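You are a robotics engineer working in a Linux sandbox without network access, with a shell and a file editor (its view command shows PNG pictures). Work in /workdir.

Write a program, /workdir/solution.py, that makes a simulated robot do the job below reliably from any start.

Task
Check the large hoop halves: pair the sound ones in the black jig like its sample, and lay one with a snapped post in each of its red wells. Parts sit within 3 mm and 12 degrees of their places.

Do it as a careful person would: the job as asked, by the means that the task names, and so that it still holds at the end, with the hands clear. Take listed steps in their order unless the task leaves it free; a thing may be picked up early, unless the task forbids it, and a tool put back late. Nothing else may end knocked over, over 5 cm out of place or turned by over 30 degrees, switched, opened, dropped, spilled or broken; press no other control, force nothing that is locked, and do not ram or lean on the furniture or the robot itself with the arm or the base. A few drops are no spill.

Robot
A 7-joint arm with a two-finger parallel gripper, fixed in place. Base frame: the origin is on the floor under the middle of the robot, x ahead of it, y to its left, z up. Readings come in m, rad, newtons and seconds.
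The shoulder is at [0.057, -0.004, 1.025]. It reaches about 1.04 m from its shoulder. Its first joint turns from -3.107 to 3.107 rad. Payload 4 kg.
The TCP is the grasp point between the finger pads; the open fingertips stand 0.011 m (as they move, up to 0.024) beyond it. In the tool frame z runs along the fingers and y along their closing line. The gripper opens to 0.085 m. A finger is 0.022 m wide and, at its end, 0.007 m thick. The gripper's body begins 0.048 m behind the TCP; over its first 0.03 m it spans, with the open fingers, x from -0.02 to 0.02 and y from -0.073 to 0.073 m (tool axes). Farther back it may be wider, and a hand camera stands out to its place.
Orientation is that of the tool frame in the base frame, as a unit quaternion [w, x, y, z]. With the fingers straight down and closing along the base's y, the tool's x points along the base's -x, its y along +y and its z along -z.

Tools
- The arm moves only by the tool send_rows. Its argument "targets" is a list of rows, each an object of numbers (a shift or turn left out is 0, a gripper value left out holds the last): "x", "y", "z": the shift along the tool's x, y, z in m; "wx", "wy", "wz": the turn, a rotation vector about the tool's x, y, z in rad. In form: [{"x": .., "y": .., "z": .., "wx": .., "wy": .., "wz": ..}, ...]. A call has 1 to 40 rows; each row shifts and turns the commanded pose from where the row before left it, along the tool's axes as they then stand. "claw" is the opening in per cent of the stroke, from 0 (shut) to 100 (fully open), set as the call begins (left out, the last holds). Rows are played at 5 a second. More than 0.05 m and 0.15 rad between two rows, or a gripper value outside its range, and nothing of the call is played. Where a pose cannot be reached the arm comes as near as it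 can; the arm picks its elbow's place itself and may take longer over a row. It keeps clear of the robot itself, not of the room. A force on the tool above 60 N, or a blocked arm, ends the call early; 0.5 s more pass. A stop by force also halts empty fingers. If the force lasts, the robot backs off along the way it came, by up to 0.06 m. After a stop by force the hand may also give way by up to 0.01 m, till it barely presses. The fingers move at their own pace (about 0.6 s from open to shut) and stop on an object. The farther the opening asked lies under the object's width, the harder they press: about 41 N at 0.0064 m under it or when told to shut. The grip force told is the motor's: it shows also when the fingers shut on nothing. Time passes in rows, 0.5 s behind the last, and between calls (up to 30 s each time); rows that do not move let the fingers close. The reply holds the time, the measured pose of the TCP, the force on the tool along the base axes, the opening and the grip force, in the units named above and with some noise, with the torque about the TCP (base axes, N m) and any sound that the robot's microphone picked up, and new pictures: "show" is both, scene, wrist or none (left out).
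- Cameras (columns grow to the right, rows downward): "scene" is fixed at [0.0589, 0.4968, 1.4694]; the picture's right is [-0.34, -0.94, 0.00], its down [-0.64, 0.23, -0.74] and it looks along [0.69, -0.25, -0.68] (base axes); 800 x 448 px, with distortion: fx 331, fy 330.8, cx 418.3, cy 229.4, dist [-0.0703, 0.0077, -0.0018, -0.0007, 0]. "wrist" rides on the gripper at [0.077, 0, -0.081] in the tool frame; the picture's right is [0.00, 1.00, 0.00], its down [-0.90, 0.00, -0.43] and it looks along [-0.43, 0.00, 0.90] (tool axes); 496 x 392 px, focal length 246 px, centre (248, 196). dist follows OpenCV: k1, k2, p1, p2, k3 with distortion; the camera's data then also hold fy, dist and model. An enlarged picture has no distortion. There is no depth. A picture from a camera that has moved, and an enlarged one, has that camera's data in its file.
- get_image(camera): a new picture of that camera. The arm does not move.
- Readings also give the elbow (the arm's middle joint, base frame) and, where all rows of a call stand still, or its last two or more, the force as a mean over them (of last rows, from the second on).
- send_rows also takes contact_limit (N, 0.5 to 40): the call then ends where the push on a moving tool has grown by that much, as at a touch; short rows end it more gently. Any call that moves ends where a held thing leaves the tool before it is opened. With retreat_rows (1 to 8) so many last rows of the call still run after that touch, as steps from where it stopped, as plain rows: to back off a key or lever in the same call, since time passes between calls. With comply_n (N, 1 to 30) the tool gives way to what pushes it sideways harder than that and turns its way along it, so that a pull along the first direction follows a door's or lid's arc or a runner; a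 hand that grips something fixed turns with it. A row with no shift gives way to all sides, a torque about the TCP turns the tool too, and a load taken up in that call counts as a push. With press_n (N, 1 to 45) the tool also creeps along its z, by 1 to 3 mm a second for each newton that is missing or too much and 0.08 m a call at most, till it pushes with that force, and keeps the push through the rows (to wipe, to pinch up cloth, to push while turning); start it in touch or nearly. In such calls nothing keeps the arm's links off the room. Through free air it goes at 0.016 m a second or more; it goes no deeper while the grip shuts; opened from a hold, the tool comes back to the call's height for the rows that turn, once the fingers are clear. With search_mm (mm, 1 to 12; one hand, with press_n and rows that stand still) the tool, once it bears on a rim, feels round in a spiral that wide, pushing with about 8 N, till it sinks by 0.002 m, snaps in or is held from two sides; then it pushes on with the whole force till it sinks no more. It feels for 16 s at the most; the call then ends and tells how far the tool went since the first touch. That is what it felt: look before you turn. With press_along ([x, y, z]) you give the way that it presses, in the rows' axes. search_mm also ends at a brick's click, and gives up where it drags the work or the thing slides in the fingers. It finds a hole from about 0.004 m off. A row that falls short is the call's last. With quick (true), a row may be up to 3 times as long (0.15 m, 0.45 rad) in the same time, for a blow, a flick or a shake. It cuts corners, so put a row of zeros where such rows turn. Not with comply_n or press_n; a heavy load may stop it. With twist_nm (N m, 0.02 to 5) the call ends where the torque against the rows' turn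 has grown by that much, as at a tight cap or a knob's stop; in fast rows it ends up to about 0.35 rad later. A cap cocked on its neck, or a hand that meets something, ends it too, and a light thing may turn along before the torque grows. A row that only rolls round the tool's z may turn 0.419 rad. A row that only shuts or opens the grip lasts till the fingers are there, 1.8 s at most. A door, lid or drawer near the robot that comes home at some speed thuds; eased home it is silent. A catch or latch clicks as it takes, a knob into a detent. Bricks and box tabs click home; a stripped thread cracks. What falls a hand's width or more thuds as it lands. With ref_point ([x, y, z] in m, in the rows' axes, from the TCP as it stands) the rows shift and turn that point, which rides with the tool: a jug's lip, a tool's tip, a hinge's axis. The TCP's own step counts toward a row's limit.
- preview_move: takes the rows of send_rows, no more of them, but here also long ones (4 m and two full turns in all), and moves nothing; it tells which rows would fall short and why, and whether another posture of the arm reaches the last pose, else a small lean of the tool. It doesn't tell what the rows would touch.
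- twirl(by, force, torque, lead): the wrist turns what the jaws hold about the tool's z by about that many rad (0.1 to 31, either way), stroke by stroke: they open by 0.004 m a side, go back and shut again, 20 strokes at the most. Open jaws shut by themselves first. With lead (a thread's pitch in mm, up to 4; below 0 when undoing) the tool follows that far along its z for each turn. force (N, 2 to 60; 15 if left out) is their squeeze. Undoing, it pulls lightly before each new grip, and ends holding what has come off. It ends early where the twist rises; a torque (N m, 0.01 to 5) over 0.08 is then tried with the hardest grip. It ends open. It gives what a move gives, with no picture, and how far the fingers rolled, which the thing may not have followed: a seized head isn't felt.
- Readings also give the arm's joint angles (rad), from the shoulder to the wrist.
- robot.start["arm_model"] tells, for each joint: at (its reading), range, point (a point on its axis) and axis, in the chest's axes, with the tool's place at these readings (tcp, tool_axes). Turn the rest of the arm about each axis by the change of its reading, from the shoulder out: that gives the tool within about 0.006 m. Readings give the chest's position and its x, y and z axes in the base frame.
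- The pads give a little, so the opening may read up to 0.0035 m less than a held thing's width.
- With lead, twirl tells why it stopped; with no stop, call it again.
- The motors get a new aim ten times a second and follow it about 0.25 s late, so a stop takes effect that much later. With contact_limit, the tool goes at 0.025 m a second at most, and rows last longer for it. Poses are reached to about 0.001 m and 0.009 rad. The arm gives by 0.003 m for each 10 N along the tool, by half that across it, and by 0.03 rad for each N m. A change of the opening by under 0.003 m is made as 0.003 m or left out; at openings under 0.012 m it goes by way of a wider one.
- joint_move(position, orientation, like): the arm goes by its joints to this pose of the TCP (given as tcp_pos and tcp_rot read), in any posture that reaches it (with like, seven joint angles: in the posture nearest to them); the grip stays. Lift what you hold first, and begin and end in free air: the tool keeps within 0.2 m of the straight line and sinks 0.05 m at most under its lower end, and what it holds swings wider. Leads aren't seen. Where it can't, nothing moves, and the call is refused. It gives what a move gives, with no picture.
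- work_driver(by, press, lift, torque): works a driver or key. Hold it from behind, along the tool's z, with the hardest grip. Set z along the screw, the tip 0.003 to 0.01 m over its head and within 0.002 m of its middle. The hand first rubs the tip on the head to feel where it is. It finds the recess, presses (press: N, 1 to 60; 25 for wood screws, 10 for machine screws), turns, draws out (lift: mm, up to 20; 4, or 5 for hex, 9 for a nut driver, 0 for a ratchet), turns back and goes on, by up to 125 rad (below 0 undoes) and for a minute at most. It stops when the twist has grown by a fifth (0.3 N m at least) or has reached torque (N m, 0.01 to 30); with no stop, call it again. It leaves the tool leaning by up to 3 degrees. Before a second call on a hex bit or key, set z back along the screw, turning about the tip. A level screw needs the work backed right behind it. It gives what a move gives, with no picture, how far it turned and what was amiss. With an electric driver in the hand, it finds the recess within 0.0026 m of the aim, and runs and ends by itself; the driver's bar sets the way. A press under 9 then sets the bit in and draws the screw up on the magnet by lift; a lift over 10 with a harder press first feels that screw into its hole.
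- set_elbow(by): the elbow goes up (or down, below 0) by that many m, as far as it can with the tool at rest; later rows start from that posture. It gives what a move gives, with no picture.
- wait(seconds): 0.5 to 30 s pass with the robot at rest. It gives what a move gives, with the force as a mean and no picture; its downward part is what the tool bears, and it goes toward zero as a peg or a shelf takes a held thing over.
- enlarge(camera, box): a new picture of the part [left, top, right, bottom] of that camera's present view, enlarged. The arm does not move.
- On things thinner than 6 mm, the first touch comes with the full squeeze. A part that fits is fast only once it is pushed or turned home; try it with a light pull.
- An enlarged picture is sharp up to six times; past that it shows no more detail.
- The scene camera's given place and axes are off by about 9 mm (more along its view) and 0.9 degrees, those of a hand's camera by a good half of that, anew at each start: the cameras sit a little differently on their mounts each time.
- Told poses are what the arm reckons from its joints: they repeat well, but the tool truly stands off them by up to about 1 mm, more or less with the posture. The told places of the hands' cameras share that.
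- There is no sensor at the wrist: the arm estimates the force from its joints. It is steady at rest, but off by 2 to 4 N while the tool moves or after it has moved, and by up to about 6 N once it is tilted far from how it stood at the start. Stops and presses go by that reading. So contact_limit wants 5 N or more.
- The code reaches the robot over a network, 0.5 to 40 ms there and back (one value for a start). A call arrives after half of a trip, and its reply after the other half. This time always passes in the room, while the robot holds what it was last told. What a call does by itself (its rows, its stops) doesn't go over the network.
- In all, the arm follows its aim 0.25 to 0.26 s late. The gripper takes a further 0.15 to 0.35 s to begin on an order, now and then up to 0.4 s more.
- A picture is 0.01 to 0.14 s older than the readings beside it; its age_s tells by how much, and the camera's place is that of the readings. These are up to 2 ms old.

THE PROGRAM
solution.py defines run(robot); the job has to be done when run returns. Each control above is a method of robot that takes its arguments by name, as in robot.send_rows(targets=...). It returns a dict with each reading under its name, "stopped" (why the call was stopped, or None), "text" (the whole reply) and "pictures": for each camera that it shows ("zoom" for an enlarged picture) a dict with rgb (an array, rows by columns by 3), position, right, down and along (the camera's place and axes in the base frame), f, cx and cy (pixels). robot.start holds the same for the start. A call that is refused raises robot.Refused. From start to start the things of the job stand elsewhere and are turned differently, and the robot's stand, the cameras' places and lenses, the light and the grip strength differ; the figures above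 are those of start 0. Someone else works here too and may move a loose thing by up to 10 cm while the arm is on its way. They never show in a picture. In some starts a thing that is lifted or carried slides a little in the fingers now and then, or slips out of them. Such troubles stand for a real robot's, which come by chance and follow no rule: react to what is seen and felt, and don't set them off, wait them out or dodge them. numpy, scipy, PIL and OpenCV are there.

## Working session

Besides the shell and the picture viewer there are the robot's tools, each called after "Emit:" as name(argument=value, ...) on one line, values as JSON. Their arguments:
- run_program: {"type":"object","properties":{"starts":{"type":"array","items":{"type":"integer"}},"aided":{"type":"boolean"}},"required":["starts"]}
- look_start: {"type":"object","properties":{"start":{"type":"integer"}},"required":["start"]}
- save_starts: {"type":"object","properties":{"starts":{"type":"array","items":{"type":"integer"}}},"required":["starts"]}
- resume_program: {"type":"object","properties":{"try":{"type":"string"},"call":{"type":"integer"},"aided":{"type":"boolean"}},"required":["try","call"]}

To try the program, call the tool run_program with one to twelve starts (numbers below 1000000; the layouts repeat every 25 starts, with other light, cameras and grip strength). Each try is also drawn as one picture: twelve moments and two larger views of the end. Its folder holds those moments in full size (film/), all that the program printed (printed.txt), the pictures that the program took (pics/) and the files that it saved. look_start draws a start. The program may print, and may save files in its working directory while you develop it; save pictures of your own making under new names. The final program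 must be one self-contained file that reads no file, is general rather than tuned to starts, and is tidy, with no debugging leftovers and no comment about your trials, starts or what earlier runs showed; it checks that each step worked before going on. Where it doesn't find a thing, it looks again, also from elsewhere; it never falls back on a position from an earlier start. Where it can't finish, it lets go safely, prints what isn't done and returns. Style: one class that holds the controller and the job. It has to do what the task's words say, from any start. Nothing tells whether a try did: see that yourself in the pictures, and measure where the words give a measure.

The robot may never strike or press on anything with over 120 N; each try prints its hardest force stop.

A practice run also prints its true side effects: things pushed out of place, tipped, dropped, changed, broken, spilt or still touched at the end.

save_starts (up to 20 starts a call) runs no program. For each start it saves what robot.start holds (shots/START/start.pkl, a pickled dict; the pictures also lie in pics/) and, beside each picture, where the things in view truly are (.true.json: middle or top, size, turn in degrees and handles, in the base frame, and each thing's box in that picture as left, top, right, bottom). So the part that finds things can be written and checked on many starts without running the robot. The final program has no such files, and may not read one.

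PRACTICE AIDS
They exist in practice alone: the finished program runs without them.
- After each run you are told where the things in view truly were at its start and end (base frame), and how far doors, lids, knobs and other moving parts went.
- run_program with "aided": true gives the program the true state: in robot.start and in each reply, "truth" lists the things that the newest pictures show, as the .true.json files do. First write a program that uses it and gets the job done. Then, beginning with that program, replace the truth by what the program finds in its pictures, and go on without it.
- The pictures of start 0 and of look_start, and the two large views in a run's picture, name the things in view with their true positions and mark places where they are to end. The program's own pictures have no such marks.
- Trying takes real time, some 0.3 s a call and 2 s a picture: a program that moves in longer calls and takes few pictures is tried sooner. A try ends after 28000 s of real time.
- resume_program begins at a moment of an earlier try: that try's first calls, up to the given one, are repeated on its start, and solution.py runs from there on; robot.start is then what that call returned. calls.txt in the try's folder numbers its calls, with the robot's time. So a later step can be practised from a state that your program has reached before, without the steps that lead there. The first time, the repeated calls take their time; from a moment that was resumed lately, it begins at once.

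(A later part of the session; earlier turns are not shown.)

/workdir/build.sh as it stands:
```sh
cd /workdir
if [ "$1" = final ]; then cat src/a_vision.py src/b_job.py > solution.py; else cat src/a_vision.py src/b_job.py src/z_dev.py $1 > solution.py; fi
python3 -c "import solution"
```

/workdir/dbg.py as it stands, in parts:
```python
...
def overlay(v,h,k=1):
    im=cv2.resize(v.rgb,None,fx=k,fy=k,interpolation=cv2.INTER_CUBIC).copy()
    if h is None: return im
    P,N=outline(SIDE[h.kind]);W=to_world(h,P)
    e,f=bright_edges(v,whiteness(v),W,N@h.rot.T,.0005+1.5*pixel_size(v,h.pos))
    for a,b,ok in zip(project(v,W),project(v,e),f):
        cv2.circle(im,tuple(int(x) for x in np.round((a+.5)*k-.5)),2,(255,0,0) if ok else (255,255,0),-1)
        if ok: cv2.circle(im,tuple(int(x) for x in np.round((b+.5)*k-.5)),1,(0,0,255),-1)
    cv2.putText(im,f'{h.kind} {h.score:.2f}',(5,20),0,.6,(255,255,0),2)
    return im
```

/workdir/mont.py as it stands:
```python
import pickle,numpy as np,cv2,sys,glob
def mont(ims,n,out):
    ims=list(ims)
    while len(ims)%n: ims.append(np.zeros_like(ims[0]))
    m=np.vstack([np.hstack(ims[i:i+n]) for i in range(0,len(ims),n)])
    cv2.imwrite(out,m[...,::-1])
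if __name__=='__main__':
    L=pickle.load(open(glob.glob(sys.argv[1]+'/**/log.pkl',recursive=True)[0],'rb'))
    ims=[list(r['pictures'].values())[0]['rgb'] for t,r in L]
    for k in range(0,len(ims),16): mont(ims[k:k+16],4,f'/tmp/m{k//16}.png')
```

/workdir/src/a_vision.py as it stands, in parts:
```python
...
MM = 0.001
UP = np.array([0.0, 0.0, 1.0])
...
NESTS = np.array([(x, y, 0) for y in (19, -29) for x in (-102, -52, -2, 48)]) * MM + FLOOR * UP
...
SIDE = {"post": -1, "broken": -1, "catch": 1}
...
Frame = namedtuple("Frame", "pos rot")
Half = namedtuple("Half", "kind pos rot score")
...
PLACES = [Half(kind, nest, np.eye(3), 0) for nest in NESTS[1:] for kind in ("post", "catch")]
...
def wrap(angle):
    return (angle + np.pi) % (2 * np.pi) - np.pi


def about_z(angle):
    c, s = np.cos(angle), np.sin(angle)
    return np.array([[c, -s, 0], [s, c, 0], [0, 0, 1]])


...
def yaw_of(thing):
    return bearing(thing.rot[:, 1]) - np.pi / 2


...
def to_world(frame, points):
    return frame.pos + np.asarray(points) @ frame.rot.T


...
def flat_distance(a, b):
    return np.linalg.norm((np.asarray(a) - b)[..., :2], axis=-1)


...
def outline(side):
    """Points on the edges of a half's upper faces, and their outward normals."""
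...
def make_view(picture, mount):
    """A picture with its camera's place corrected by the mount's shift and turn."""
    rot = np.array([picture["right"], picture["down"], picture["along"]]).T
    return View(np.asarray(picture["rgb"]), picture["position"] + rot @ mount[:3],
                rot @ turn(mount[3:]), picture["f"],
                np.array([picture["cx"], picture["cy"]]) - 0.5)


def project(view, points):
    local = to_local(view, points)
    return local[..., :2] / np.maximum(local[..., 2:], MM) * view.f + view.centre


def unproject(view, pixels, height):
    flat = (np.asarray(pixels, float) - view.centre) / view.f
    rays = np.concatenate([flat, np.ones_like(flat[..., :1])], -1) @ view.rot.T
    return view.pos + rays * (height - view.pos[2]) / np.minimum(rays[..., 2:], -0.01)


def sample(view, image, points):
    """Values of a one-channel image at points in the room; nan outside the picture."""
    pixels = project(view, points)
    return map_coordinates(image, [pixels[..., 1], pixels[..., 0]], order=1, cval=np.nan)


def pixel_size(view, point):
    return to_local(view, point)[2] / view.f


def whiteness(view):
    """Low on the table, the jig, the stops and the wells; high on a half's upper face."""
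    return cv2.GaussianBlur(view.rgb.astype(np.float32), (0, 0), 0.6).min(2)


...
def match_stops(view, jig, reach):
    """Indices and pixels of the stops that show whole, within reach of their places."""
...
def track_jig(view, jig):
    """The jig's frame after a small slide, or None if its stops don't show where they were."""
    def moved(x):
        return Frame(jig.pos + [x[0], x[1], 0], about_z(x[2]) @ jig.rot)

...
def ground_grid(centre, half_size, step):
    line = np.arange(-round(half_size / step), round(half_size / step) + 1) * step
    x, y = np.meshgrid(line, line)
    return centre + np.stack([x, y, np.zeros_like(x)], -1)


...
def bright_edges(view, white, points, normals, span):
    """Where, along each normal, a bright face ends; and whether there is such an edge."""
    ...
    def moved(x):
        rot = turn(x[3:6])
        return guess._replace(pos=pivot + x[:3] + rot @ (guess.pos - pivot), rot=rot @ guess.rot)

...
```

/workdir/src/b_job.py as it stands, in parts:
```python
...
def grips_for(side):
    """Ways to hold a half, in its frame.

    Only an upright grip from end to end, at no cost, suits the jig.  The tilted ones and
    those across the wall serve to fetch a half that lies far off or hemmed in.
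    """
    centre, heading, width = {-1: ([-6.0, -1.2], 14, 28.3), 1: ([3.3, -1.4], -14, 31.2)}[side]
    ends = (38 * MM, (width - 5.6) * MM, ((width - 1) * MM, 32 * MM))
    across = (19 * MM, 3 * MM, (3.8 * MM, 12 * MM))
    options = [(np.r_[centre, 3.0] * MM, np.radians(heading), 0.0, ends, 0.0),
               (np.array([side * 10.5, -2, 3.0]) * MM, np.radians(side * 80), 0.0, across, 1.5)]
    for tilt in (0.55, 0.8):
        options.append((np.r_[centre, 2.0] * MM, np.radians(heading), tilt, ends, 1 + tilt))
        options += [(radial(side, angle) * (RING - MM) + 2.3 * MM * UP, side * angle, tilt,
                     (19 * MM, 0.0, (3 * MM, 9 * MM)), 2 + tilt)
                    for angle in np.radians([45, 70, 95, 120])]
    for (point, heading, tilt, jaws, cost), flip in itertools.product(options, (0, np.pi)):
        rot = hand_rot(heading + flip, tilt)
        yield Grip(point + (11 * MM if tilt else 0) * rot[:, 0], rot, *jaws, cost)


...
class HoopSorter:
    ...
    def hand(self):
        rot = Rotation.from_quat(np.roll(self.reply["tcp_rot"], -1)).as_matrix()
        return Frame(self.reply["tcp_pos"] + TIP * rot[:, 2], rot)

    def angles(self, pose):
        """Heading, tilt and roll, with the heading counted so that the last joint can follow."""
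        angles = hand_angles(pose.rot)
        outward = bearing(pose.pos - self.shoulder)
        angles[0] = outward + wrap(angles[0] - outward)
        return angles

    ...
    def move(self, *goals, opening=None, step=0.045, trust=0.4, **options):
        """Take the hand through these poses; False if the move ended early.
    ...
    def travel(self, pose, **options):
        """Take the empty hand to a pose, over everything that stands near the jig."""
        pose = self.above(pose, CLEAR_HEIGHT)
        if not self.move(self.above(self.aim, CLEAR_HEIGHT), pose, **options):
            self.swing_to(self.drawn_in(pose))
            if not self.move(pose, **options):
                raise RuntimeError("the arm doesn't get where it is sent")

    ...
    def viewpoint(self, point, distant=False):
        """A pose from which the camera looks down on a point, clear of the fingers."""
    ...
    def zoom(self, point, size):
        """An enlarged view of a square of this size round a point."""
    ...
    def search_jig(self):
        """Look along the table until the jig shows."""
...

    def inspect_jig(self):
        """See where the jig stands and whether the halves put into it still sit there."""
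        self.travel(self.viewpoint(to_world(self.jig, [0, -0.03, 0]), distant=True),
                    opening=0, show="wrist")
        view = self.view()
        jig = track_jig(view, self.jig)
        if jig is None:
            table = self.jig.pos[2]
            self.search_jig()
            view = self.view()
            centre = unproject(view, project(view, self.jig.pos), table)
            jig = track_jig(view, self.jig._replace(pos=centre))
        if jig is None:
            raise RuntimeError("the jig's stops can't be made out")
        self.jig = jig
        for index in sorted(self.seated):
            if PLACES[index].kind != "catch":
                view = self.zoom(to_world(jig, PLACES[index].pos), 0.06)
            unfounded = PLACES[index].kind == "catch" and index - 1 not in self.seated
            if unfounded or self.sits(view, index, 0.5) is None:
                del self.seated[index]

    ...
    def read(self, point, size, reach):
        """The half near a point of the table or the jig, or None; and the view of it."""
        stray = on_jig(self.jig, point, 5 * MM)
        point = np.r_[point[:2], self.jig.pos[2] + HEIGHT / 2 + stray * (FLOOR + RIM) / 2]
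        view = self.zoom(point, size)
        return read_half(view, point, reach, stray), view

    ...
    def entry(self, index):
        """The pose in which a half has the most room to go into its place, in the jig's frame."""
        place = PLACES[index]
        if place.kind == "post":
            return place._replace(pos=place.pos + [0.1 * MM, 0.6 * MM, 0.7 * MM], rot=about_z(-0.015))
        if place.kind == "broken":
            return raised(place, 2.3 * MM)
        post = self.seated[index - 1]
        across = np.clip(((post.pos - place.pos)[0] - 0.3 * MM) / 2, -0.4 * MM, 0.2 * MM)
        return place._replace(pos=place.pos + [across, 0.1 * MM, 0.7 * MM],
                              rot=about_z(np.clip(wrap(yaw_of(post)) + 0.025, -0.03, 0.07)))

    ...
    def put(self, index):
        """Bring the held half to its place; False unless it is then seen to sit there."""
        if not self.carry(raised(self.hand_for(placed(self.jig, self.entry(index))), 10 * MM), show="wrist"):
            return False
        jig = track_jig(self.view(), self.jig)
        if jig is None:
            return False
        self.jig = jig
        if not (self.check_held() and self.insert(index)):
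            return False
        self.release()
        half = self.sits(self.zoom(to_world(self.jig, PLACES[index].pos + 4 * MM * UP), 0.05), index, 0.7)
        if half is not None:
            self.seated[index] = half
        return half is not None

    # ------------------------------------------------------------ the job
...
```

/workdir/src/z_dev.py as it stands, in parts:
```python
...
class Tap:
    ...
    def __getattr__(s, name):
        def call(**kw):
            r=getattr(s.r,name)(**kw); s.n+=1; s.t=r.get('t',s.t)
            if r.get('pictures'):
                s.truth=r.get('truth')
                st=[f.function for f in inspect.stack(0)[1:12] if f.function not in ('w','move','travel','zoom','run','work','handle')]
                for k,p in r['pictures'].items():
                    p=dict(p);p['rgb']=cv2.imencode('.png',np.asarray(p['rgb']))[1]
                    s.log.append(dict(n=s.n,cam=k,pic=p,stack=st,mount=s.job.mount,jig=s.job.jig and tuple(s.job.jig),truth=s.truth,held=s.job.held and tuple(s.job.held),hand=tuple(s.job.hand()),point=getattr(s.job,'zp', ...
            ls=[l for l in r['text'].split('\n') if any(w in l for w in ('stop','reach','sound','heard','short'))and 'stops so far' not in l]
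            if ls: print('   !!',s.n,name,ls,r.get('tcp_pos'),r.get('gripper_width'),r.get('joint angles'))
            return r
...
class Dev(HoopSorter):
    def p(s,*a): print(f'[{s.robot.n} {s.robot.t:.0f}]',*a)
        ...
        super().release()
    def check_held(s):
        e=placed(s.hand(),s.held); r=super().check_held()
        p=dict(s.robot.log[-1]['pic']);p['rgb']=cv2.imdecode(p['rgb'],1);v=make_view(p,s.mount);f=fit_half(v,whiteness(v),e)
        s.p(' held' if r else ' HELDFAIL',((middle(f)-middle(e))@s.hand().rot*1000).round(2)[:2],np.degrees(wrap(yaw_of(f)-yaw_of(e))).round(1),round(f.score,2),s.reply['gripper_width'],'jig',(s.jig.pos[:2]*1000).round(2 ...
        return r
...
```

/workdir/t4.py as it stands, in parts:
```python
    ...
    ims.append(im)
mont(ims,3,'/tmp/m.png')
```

```bash
cd /workdir && head -n 120 runs/008_start1/printed.txt | grep -v ' read '
```

```text
[8 30] calib True [ 0.003  -0.0057  0.0205  0.001   0.0004  0.0059] [0.6746 0.0001 0.7598] -90.08
[31 48] SURVEY {'post': 7, 'broken': 2, 'catch': 7} open ['p', 'c', 'p', 'c', 'p', 'c', 'p', 'c', 'p', 'c', 'p', 'c', 'p', 'c', 'b', 'b'] [0.86, 0.87, 0.89, 0.89]
[31 48] HANDLE 0 post [531.3 169.8 763.6] yaw -130.0 sc 0.91
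[38 61]  pick 0.0283 28.8 z 3.8
[40 63]  held [-0.39 -0.15] -0.7 0.73 0.0283 jig [674.9    0.35] -90.1 781.1 | T post h [0.694, 0.057, 0.782] -91.0 1
[42 65]  insert True 1 2 [0.16 0.63 1.28] -0.7 [-0.1, 0.1, 1.8]
[45 67]  sits 0 [0.1  0.69] -0.9 0.86 | T post h [0.694, 0.058, 0.77] -91.0 0
[45 67] HANDLE 1 catch [542.3 -87.6 763.6] yaw -14.5 sc 1.00
[52 79]  pick 0.0312 29.4 z 3.1
[54 82]  held [0.23 0.12] 0.8 0.62 0.0312 jig [674.54   0.39] -90.04 780.7 | T beaded [0.693, 0.046, 0.781] -89.0 1
[56 84]  insert True 1 2 [ 0.11 -0.23  0.83] 0.5 [1.1, -0.1, 3.1]
[59 86]  sits 1 [0.12 0.18] 0.9 0.88 | T beaded [0.693, 0.046, 0.77] -89.0 0
[59 86] HANDLE 2 post [531.3 236.6 763.6] yaw 154.1 sc 0.89
[66 99]  pick 0.0283 28.6 z 3.4
[68 103]  held [-0.17  0.1 ] -0.1 0.71 0.0283 jig [675.02   0.12] -90.11 780.5 | T post h [0.693, 0.008, 0.781] -91.0 0
[73 109]  insert True 1 5 [0.16 0.42 0.62] -0.6 [0.4, 0.1, 2.2]
[76 111]  sits 2 [0.2  0.06] -0.5 0.86 | T post h [0.693, 0.007, 0.77] -91.0 0
[76 111] HANDLE 3 catch [568.1   1.2 763.6] yaw 90.1 sc 1.00
[83 124]  pick 0.0312 29.2 z 3.3
[85 129]  held [0.57 0.14] 0.1 0.64 0.0312 jig [674.77   0.21] -90.09 780.4 | T beaded [0.692, -0.005, 0.781] -89.0 0
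[89 134]  insert True 1 4 [0.2  0.02 0.  ] 0.7 [-0.5, -0.5, 0.3]
[92 136]  sits 3 [ 0.38 -0.39] 0.3 0.91 | T beaded [0.693, -0.005, 0.77] -90.0 0
[92 136] HANDLE 4 post [591.2 214.6 763.6] yaw 105.3 sc 0.87
[99 150]  pick 0.0283 28.7 z 3.6
[101 155]  held [-0.14 -0.17] 0.2 0.69 0.0283 jig [674.87   0.36] -90.14 779.9 | T post h [0.693, -0.043, 0.78] -91.0 1
[103 157]  insert True 1 2 [0.2  0.88 0.7 ] -1.0 [0.0, -2.6, 2.7]
[106 159]  sits 4 [-0.64 -0.21] -0.1 0.86 | T post h [0.693, -0.042, 0.77] -90.0 0
[106 159] HANDLE 5 catch [ 600.2 -266.1  763.6] yaw -97.0 sc 1.00
[113 173]  pick 0.0312 29.3 z 3.1
[115 175]  held [0.62 0.19] -0.2 0.64 0.0312 jig [675.14   0.37] -90.11 779.5 | T beaded [0.693, -0.054, 0.78] -89.0 0
[122 183]  INSERT True 2 7 [-0.43 -0.12  0.49] 1.3 [-0.4, 1.4, 1.1]
[125 185]  sits 5 [-0.51 -0.49] 1.1 0.91 | T beaded [0.693, -0.054, 0.77] -89.0 0
[125 185] HANDLE 6 post [ 544.9 -336.4  763.6] yaw -141.6 sc 0.86
[132 197]  pick 0.0283 28.7 z 3.7
[134 201]  held [ 0.18 -0.25] 0.0 0.71 0.0283 jig [674.15  -0.16] -90.04 780.1 | T post h [0.644, 0.109, 0.78] -90.0 0
[139 206]  insert True 1 5 [-0.11  0.26  0.2 ] -1.1 [-0.8, -1.4, 2.3]
[142 208]  sits 6 [-0.39 -0.28] -0.7 0.86 | T post h [0.644, 0.108, 0.77] -91.0 0
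[142 208] HANDLE 7 catch [631.5 267.  763.6] yaw -167.0 sc 1.00
[149 219]  pick 0.0312 28.8 z 2.9
[154 229] SETBACK
[156 231]  sits 0 [0.18 0.96] -0.7 0.83 | T post h [0.694, 0.058, 0.77] -91.0 0
[156 231]  sits 1 [-0.01  0.3 ] 0.8 0.94 | T beaded [0.693, 0.046, 0.77] -89.0 0
[157 231]  sits 2 [0.39 0.42] 0.7 0.83 | T post h [0.694, 0.007, 0.77] -90.0 0
[157 231]  sits 3 [ 0.68 -0.14] 0.6 0.94 | T beaded [0.693, -0.005, 0.77] -90.0 0
[158 231]  sits 4 [-0.2   0.68] 1.5 0.8 | T post h [0.694, -0.042, 0.77] -89.0 0
[158 231]  sits 5 [-0.53  0.01] 1.4 0.94 | T beaded [0.693, -0.054, 0.77] -89.0 0
[159 231]  sits 6 [-0.18 -0.93] -0.7 0.91 | T post h [0.644, 0.108, 0.77] -91.0 0
[159 231] INSPECT lost set() [0.6744 0.0003 0.7598]
[169 245] SURVEY {'post': 3, 'broken': 2, 'catch': 4} open ['c', 'p', 'c', 'p', 'c', 'p', 'c', 'b', 'b'] [0.89, 0.9, 0.91, 0.91]
[169 245] HANDLE 7 catch [630.4 267.2 763.6] yaw -169.1 sc 1.00
[176 258]  pick 0.0312 28.9 z 3.5
[181 268] SETBACK
[183 270]  sits 0 [-0.05  0.92] -0.8 0.83 | T post h [0.694, 0.058, 0.77] -91.0 0
[183 270]  sits 1 [-0.23  0.26] 0.8 0.94 | T beaded [0.693, 0.046, 0.77] -89.0 0
[184 270]  sits 2 [0.19 0.38] 0.4 0.83 | T post h [0.694, 0.007, 0.77] -90.0 0
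[184 270]  sits 3 [ 0.49 -0.19] 0.4 0.94 | T beaded [0.693, -0.005, 0.77] -90.0 0
[185 270]  sits 4 [-0.39  0.72] 1.4 0.8 | T post h [0.694, -0.042, 0.77] -89.0 0
[185 270]  sits 5 [-0.71  0.04] 1.4 0.95 | T beaded [0.693, -0.054, 0.77] -89.0 0
[186 270]  sits 6 [-0.3  -0.88] -0.8 0.9 | T post h [0.644, 0.108, 0.77] -91.0 0
[186 270] INSPECT lost set() [ 0.6745 -0.0002  0.7598]
[195 284] SURVEY {'post': 3, 'broken': 2, 'catch': 4} open ['c', 'p', 'c', 'p', 'c', 'p', 'c', 'b', 'b'] [0.89, 0.9, 0.91, 0.91]
[195 284] HANDLE 7 catch [630.  266.8 763.6] yaw -169.7 sc 1.00
[202 297]  pick 0.0312 28.6 z 3.4
[207 307] SETBACK
[209 310]  sits 0 [-0.1   1.04] -0.8 0.83 | T post h [0.694, 0.058, 0.77] -91.0 0
[209 310]  sits 1 [-0.25  0.39] 0.8 0.94 | T beaded [0.693, 0.046, 0.77] -89.0 0
[210 310]  sits 2 [0.33 0.33] 0.5 0.83 | T post h [0.694, 0.007, 0.77] -90.0 0
[210 310]  sits 3 [ 0.63 -0.24] 0.4 0.94 | T beaded [0.693, -0.005, 0.77] -90.0 0
[211 310]  sits 4 [-0.22  0.57] 1.4 0.79 | T post h [0.694, -0.042, 0.77] -89.0 0
[211 310]  sits 5 [-0.53 -0.1 ] 1.3 0.94 | T beaded [0.693, -0.054, 0.77] -89.0 0
[212 310]  sits 6 [-0.31 -0.76] -0.8 0.91 | T post h [0.644, 0.108, 0.77] -91.0 0
[212 310] INSPECT lost set() [ 0.6744 -0.0001  0.7598]
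[220 323] SURVEY {'post': 3, 'broken': 2, 'catch': 4} open ['c', 'p', 'c', 'p', 'c', 'p', 'c', 'b', 'b'] [0.89, 0.9, 0.91, 0.91]
[220 323] HANDLE 7 catch [630.4 266.9 763.6] yaw -169.5 sc 1.00
[227 336]  pick 0.0312 28.8 z 3.4
[232 346] SETBACK
[234 348]  sits 0 [-0.01  0.86] -0.9 0.8 | T post h [0.694, 0.058, 0.77] -91.0 0
[234 348]  sits 1 [-0.19  0.2 ] 0.7 0.94 | T beaded [0.693, 0.046, 0.77] -89.0 0
[235 348]  sits 2 [0.15 0.33] 0.8 0.83 | T post h [0.694, 0.007, 0.77] -90.0 0
[235 348]  sits 3 [ 0.43 -0.23] 0.4 0.94 | T beaded [0.693, -0.005, 0.77] -90.0 0
[236 348]  sits 4 [-0.19  0.65] 1.4 0.8 | T post h [0.694, -0.042, 0.77] -89.0 0
[236 348]  sits 5 [-0.5  -0.03] 1.3 0.95 | T beaded [0.693, -0.054, 0.77] -89.0 0
[237 348]  sits 6 [-0.23 -0.92] -0.8 0.91 | T post h [0.644, 0.108, 0.77] -91.0 0
[237 348] INSPECT lost set() [0.6747 0.0002 0.7598]
[245 362] SURVEY {'post': 3, 'broken': 2, 'catch': 4} open ['c', 'p', 'c', 'p', 'c', 'p', 'c', 'b', 'b'] [0.89, 0.9, 0.91, 0.91]
[245 362] HANDLE 7 catch [630.3 267.1 763.6] yaw -169.4 sc 1.00
[252 376]  pick 0.0312 28.5 z 3.1
[254 379]  held [-0.01 -0.11] -0.5 0.77 0.0312 jig [674.59   0.31] -90.3 779.5 | T beaded [0.645, 0.096, 0.78] -90.0 0
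[273 399]  INSERT False 6 19 [-0.54  0.77  3.9 ] 0.6 [-1.5, -1.7, 6.4]
[277 406] SETBACK
[279 408]  sits 0 [-0.08  0.93] -0.7 0.83 | T post h [0.694, 0.058, 0.77] -91.0 0
[279 408]  sits 1 [-0.25  0.27] 0.7 0.95 | T beaded [0.693, 0.046, 0.77] -89.0 0
[280 408]  sits 2 [0.13 0.3 ] 0.7 0.83 | T post h [0.694, 0.007, 0.77] -90.0 0
[280 408]  sits 3 [ 0.39 -0.28] 0.4 0.95 | T beaded [0.693, -0.005, 0.77] -90.0 0
[281 408]  sits 4 [-0.48  0.63] 1.5 0.81 | T post h [0.694, -0.042, 0.77] -89.0 0
[281 408]  sits 5 [-0.81 -0.04] 1.3 0.95 | T beaded [0.693, -0.054, 0.77] -89.0 0
```

```bash
cd /workdir && cat > lg.py <<'E'
import pickle,sys,glob
import numpy as np,cv2
exec(open('/workdir/src/a_vision.py').read()+open('/workdir/src/b_job.py').read())
from mont import mont
np.set_printoptions(suppress=True,linewidth=200,precision=3)
def load(run):
    L=pickle.load(open(glob.glob(f'/workdir/runs/{int(run):03d}_*/log.pkl')[0],'rb'))
    for e in L:
        e['pic']['rgb']=cv2.imdecode(e['pic']['rgb'],1);e['view']=make_view(e['pic'],e['mount'])
        e['jig']=e['jig'] and Frame(*e['jig']);e['hand']=Frame(*e['hand']);e['held']=e['held'] and Half(*e['held'])
    return L
def overlay(v,h,k=1):
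    im=cv2.resize(v.rgb,None,fx=k,fy=k,interpolation=cv2.INTER_CUBIC).copy()
    if h is None: return im
    P,N=outline(SIDE[h.kind]);W=to_world(h,P)
    e,f=bright_edges(v,whiteness(v),W,N@h.rot.T,.0005+1.5*pixel_size(v,h.pos))
    for a,b,ok in zip(project(v,W),project(v,e),f):
        cv2.circle(im,tuple(int(x) for x in np.round((a+.5)*k-.5)),2,(255,0,0) if ok else (255,255,0),-1)
        if ok: cv2.circle(im,tuple(int(x) for x in np.round((b+.5)*k-.5)),1,(0,0,255),-1)
    cv2.putText(im,f'{h.kind} {h.score:.2f}',(5,40),0,.6,(255,255,0),2)
    return im
def lab(im,e):
    im=im.copy();cv2.putText(im,f"{e['n']} {' '.join(e['stack'][:4])}",(5,18),0,.5,(255,255,0),1);return im
if __name__=='__main__':
    L=load(sys.argv[1]);ims=[]
    for e in L:
        if any(str(e['n'])==a or a in e['stack'] or ('-' in a and int(a.split('-')[0])<=e['n']<=int(a.split('-')[1])) for a in sys.argv[2:]): ims.append(lab(e['view'].rgb,e))
    mont(ims[:16],3 if len(ims)<=9 else 4,'/tmp/m.png')
E
python3 lg.py 8 159 156 133 150 253 254 114 115 142
```

```text
(no output)
```

View /tmp/m.png

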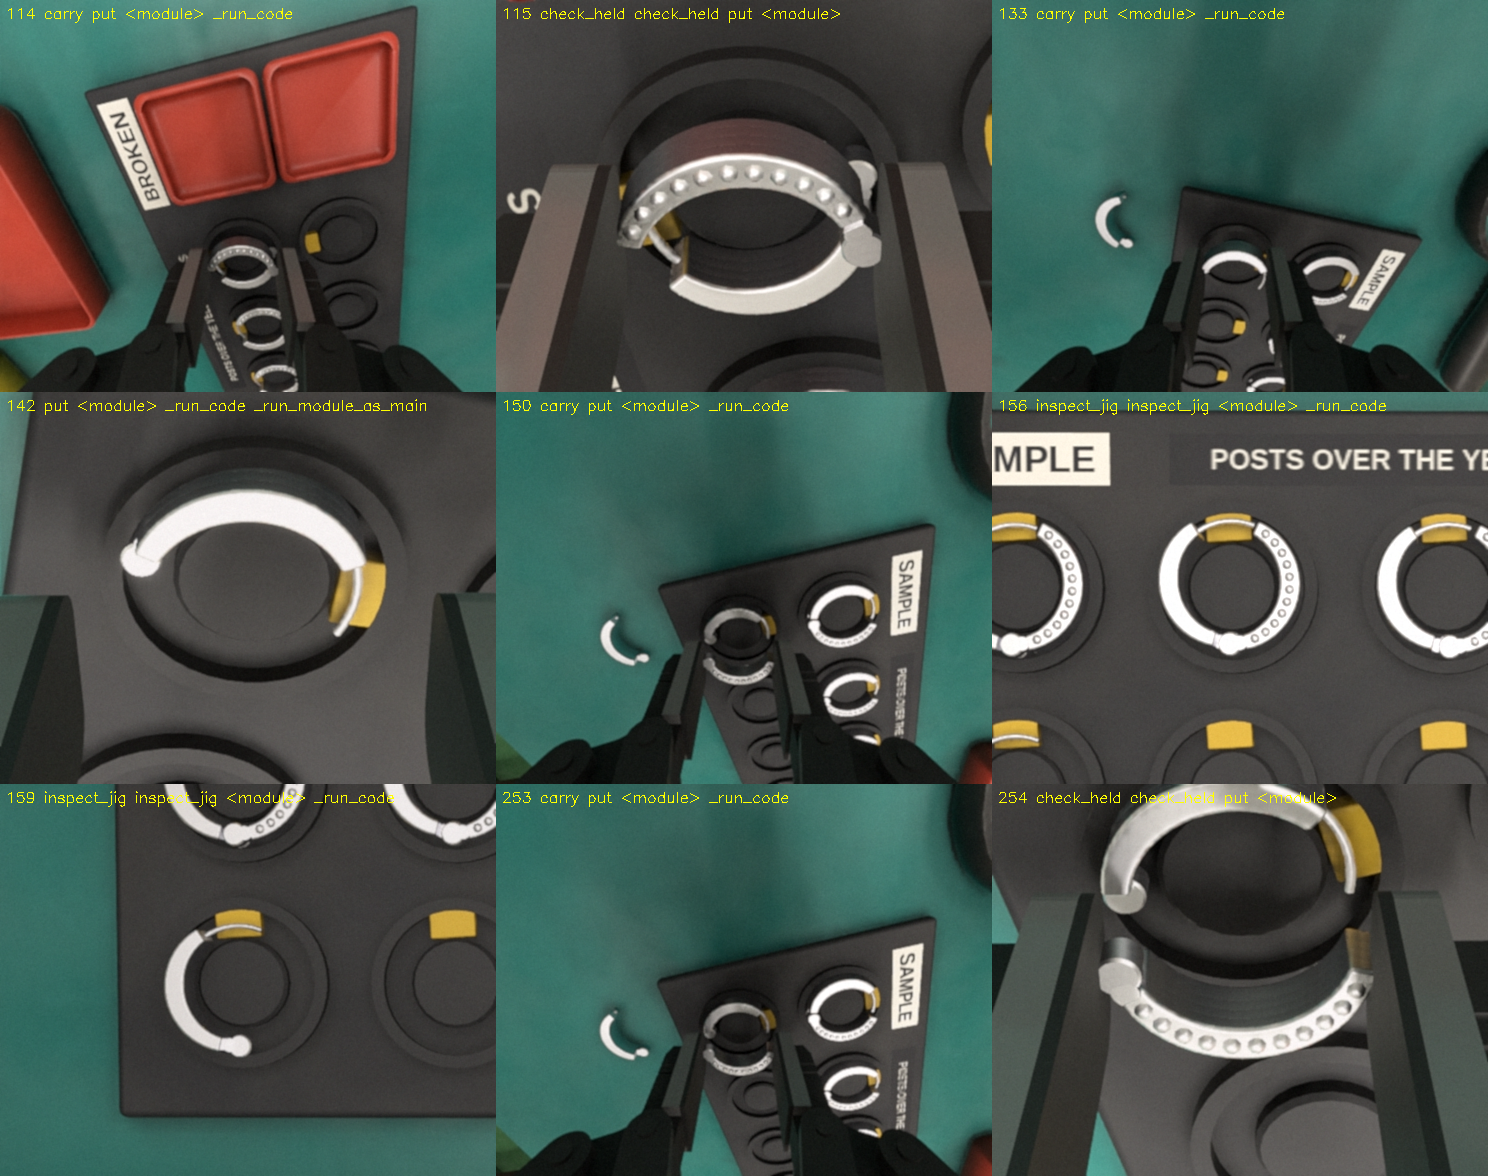

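```bash
cd /workdir && sed -n 100,106p runs/008_start1/calls.txt | cut -c1-300; cat > t5.py <<'E'
from lg import *
L=load(8);ims=[]
for e in L:
    if e['n'] in (159,158,156,106,142,125):
        i={159:4,158:3,156:1,106:3,142:4,125:3}[e['n']]
        g=to_world(e['jig'],ground_grid(NESTS[i]+2.5*MM*UP,.022,.00009))
        im=np.nan_to_num(np.stack([sample(e['view'],e['view'].rgb[...,c].astype(float),g) for c in range(3)],-1))
        im=(255*(im/255)**.6).astype(np.uint8)[::-1].copy();c=im.shape[0]//2
        for r in (16.9,10.5):
            for a in np.arange(0,360,10): cv2.circle(im,(int(c+r/.09*np.cos(np.radians(a))),int(c+r/.09*np.sin(np.radians(a)))),1,(255,0,0),-1)
        ims.append(lab(im,e))
mont(ims,3,'/tmp/m.png')
E
python3 t5.py
```

```text
100 154.9 s send_rows
101 154.9 s enlarge
102 155.9 s send_rows
103 157.0 s send_rows
104 158.3 s send_rows
105 159.2 s send_rows
106 159.2 s enlarge
```

View /tmp/m.png

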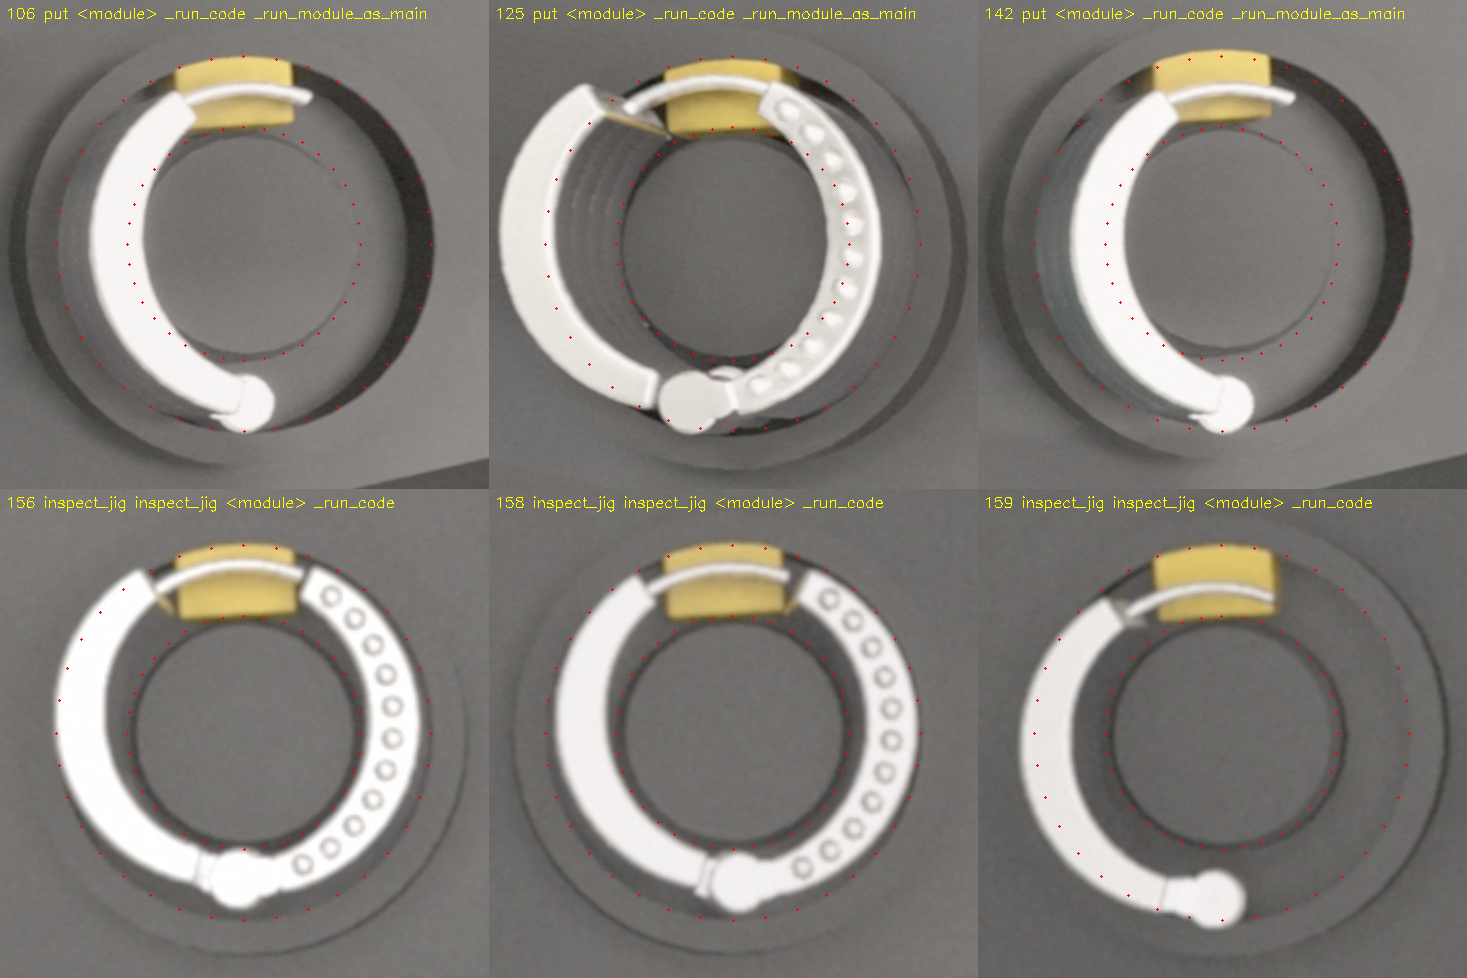

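```bash
cd /workdir && python3 - <<'E'
s=open('src/b_job.py').read()
s=s.replace('''    options = [(np.r_[centre, 3.0] * MM, np.radians(heading), 0.0, ends, 0.0),
''','''    aside = about_z(np.radians(heading))[:, 0] * (8.3 if side > 0 else 0)   # clears the post half
    options = [((np.r_[centre, 3.0] + aside) * MM, np.radians(heading), 0.0, ends, 0.0),
''')
s=s.replace('''    def inspect_jig(self):
        """See where the jig stands and whether the halves put into it still sit there."""
        self.travel(self.viewpoint(to_world(self.jig, [0, -0.03, 0]), distant=True),
                    opening=0, show="wrist")
        view = self.view()
        jig = track_jig(view, self.jig)
        if jig is None:
            table = self.jig.pos[2]
            self.search_jig()
            view = self.view()
            centre = unproject(view, project(view, self.jig.pos), table)
            jig = track_jig(view, self.jig._replace(pos=centre))
        if jig is None:
            raise RuntimeError("the jig's stops can't be made out")
        self.jig = jig
        for index in sorted(self.seated):
            if PLACES[index].kind != "catch":
                view = self.zoom(to_world(jig, PLACES[index].pos), 0.06)
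''','''    def locate_jig(self):
        """Look down on the jig, and follow it if it has slid or been moved."""
        for _ in range(3):
            self.travel(self.viewpoint(to_world(self.jig, [0, -0.02, 0])), show="wrist")
            jig = track_jig(self.view(), self.jig)
            if jig is not None:
                if flat_distance(to_world(jig, NESTS), to_world(self.jig, NESTS)).max() > 0.5 * MM:
                    self.jig = jig
                return
            table = self.jig.pos[2]
            self.search_jig()
            self.jig = self.jig._replace(pos=unproject(self.view(), project(self.view(), self.jig.pos), table))
        raise RuntimeError("the jig's stops can't be made out")

    def inspect_jig(self):
        """See whether the halves put into the jig still sit there."""
        self.locate_jig()
        for index in sorted(self.seated):
            if PLACES[index].kind != "catch":
                view = self.zoom(to_world(self.jig, PLACES[index].pos), 0.06)
''')
s=s.replace('''10 * MM), show="wrist"):
            return False
        jig = track_jig(self.view(), self.jig)
        if jig is None:
            return False
        self.jig = jig
''','''10 * MM)):
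            return False
''')
s=s.replace('''        if half is not None:
            self.seated[index] = half
        return''','''        if half is not None:
            self.seated[index] = half
            self.locate_jig()
        return''')
s=s.replace('''        across = np.clip(((post.pos - place.pos)[0] - 0.3 * MM) / 2, -0.4 * MM, 0.2 * MM)
        return place._replace(pos=place.pos + [across, 0.1 * MM, 0.7 * MM],
''','''        x, y, _ = (post.pos - place.pos) / MM
        offset = np.array([np.clip(x / 2 - 0.1, -0.4, 0.3), np.clip(y - 0.3, -0.7, 0.4), 1.0]) * MM
        return place._replace(pos=place.pos + offset,
''')
s=s.replace("[0.1 * MM, 0.6 * MM, 0.7 * MM]","[0, 0.5 * MM, 0.7 * MM]")
open('src/b_job.py','w').write(s)
s=open('src/z_dev.py').read()
s=s.replace('''    def check_held(s):''','''    def move(s,*g,**k):
        h=s.hand(); r=super().move(*g,**k)
        if not g and s.held is not None: s.p(' drift',((s.hand().pos-h.pos)@s.jig.rot*1000).round(2),np.degrees(s.angles(h)[0]).round())
        return r
    def locate_jig(s):
        j=s.jig; super().locate_jig(); t=track_jig(s.view(),j)
        s.p(' jig' if j is s.jig else ' JIGMOVED',t and ((t.pos-j.pos)*1000).round(2),t and np.degrees(wrap(yaw_of(t)-yaw_of(j))).round(2),len(match_stops(s.view(),s.jig,.005)[0]))
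    def check_held(s):''')
s=s.replace("if f.function not in ('w',","if f.function[0] not in '<_' and f.function not in ('w',")
open('src/z_dev.py','w').write(s)
E
sh build.sh
```

```text
(no output)
```

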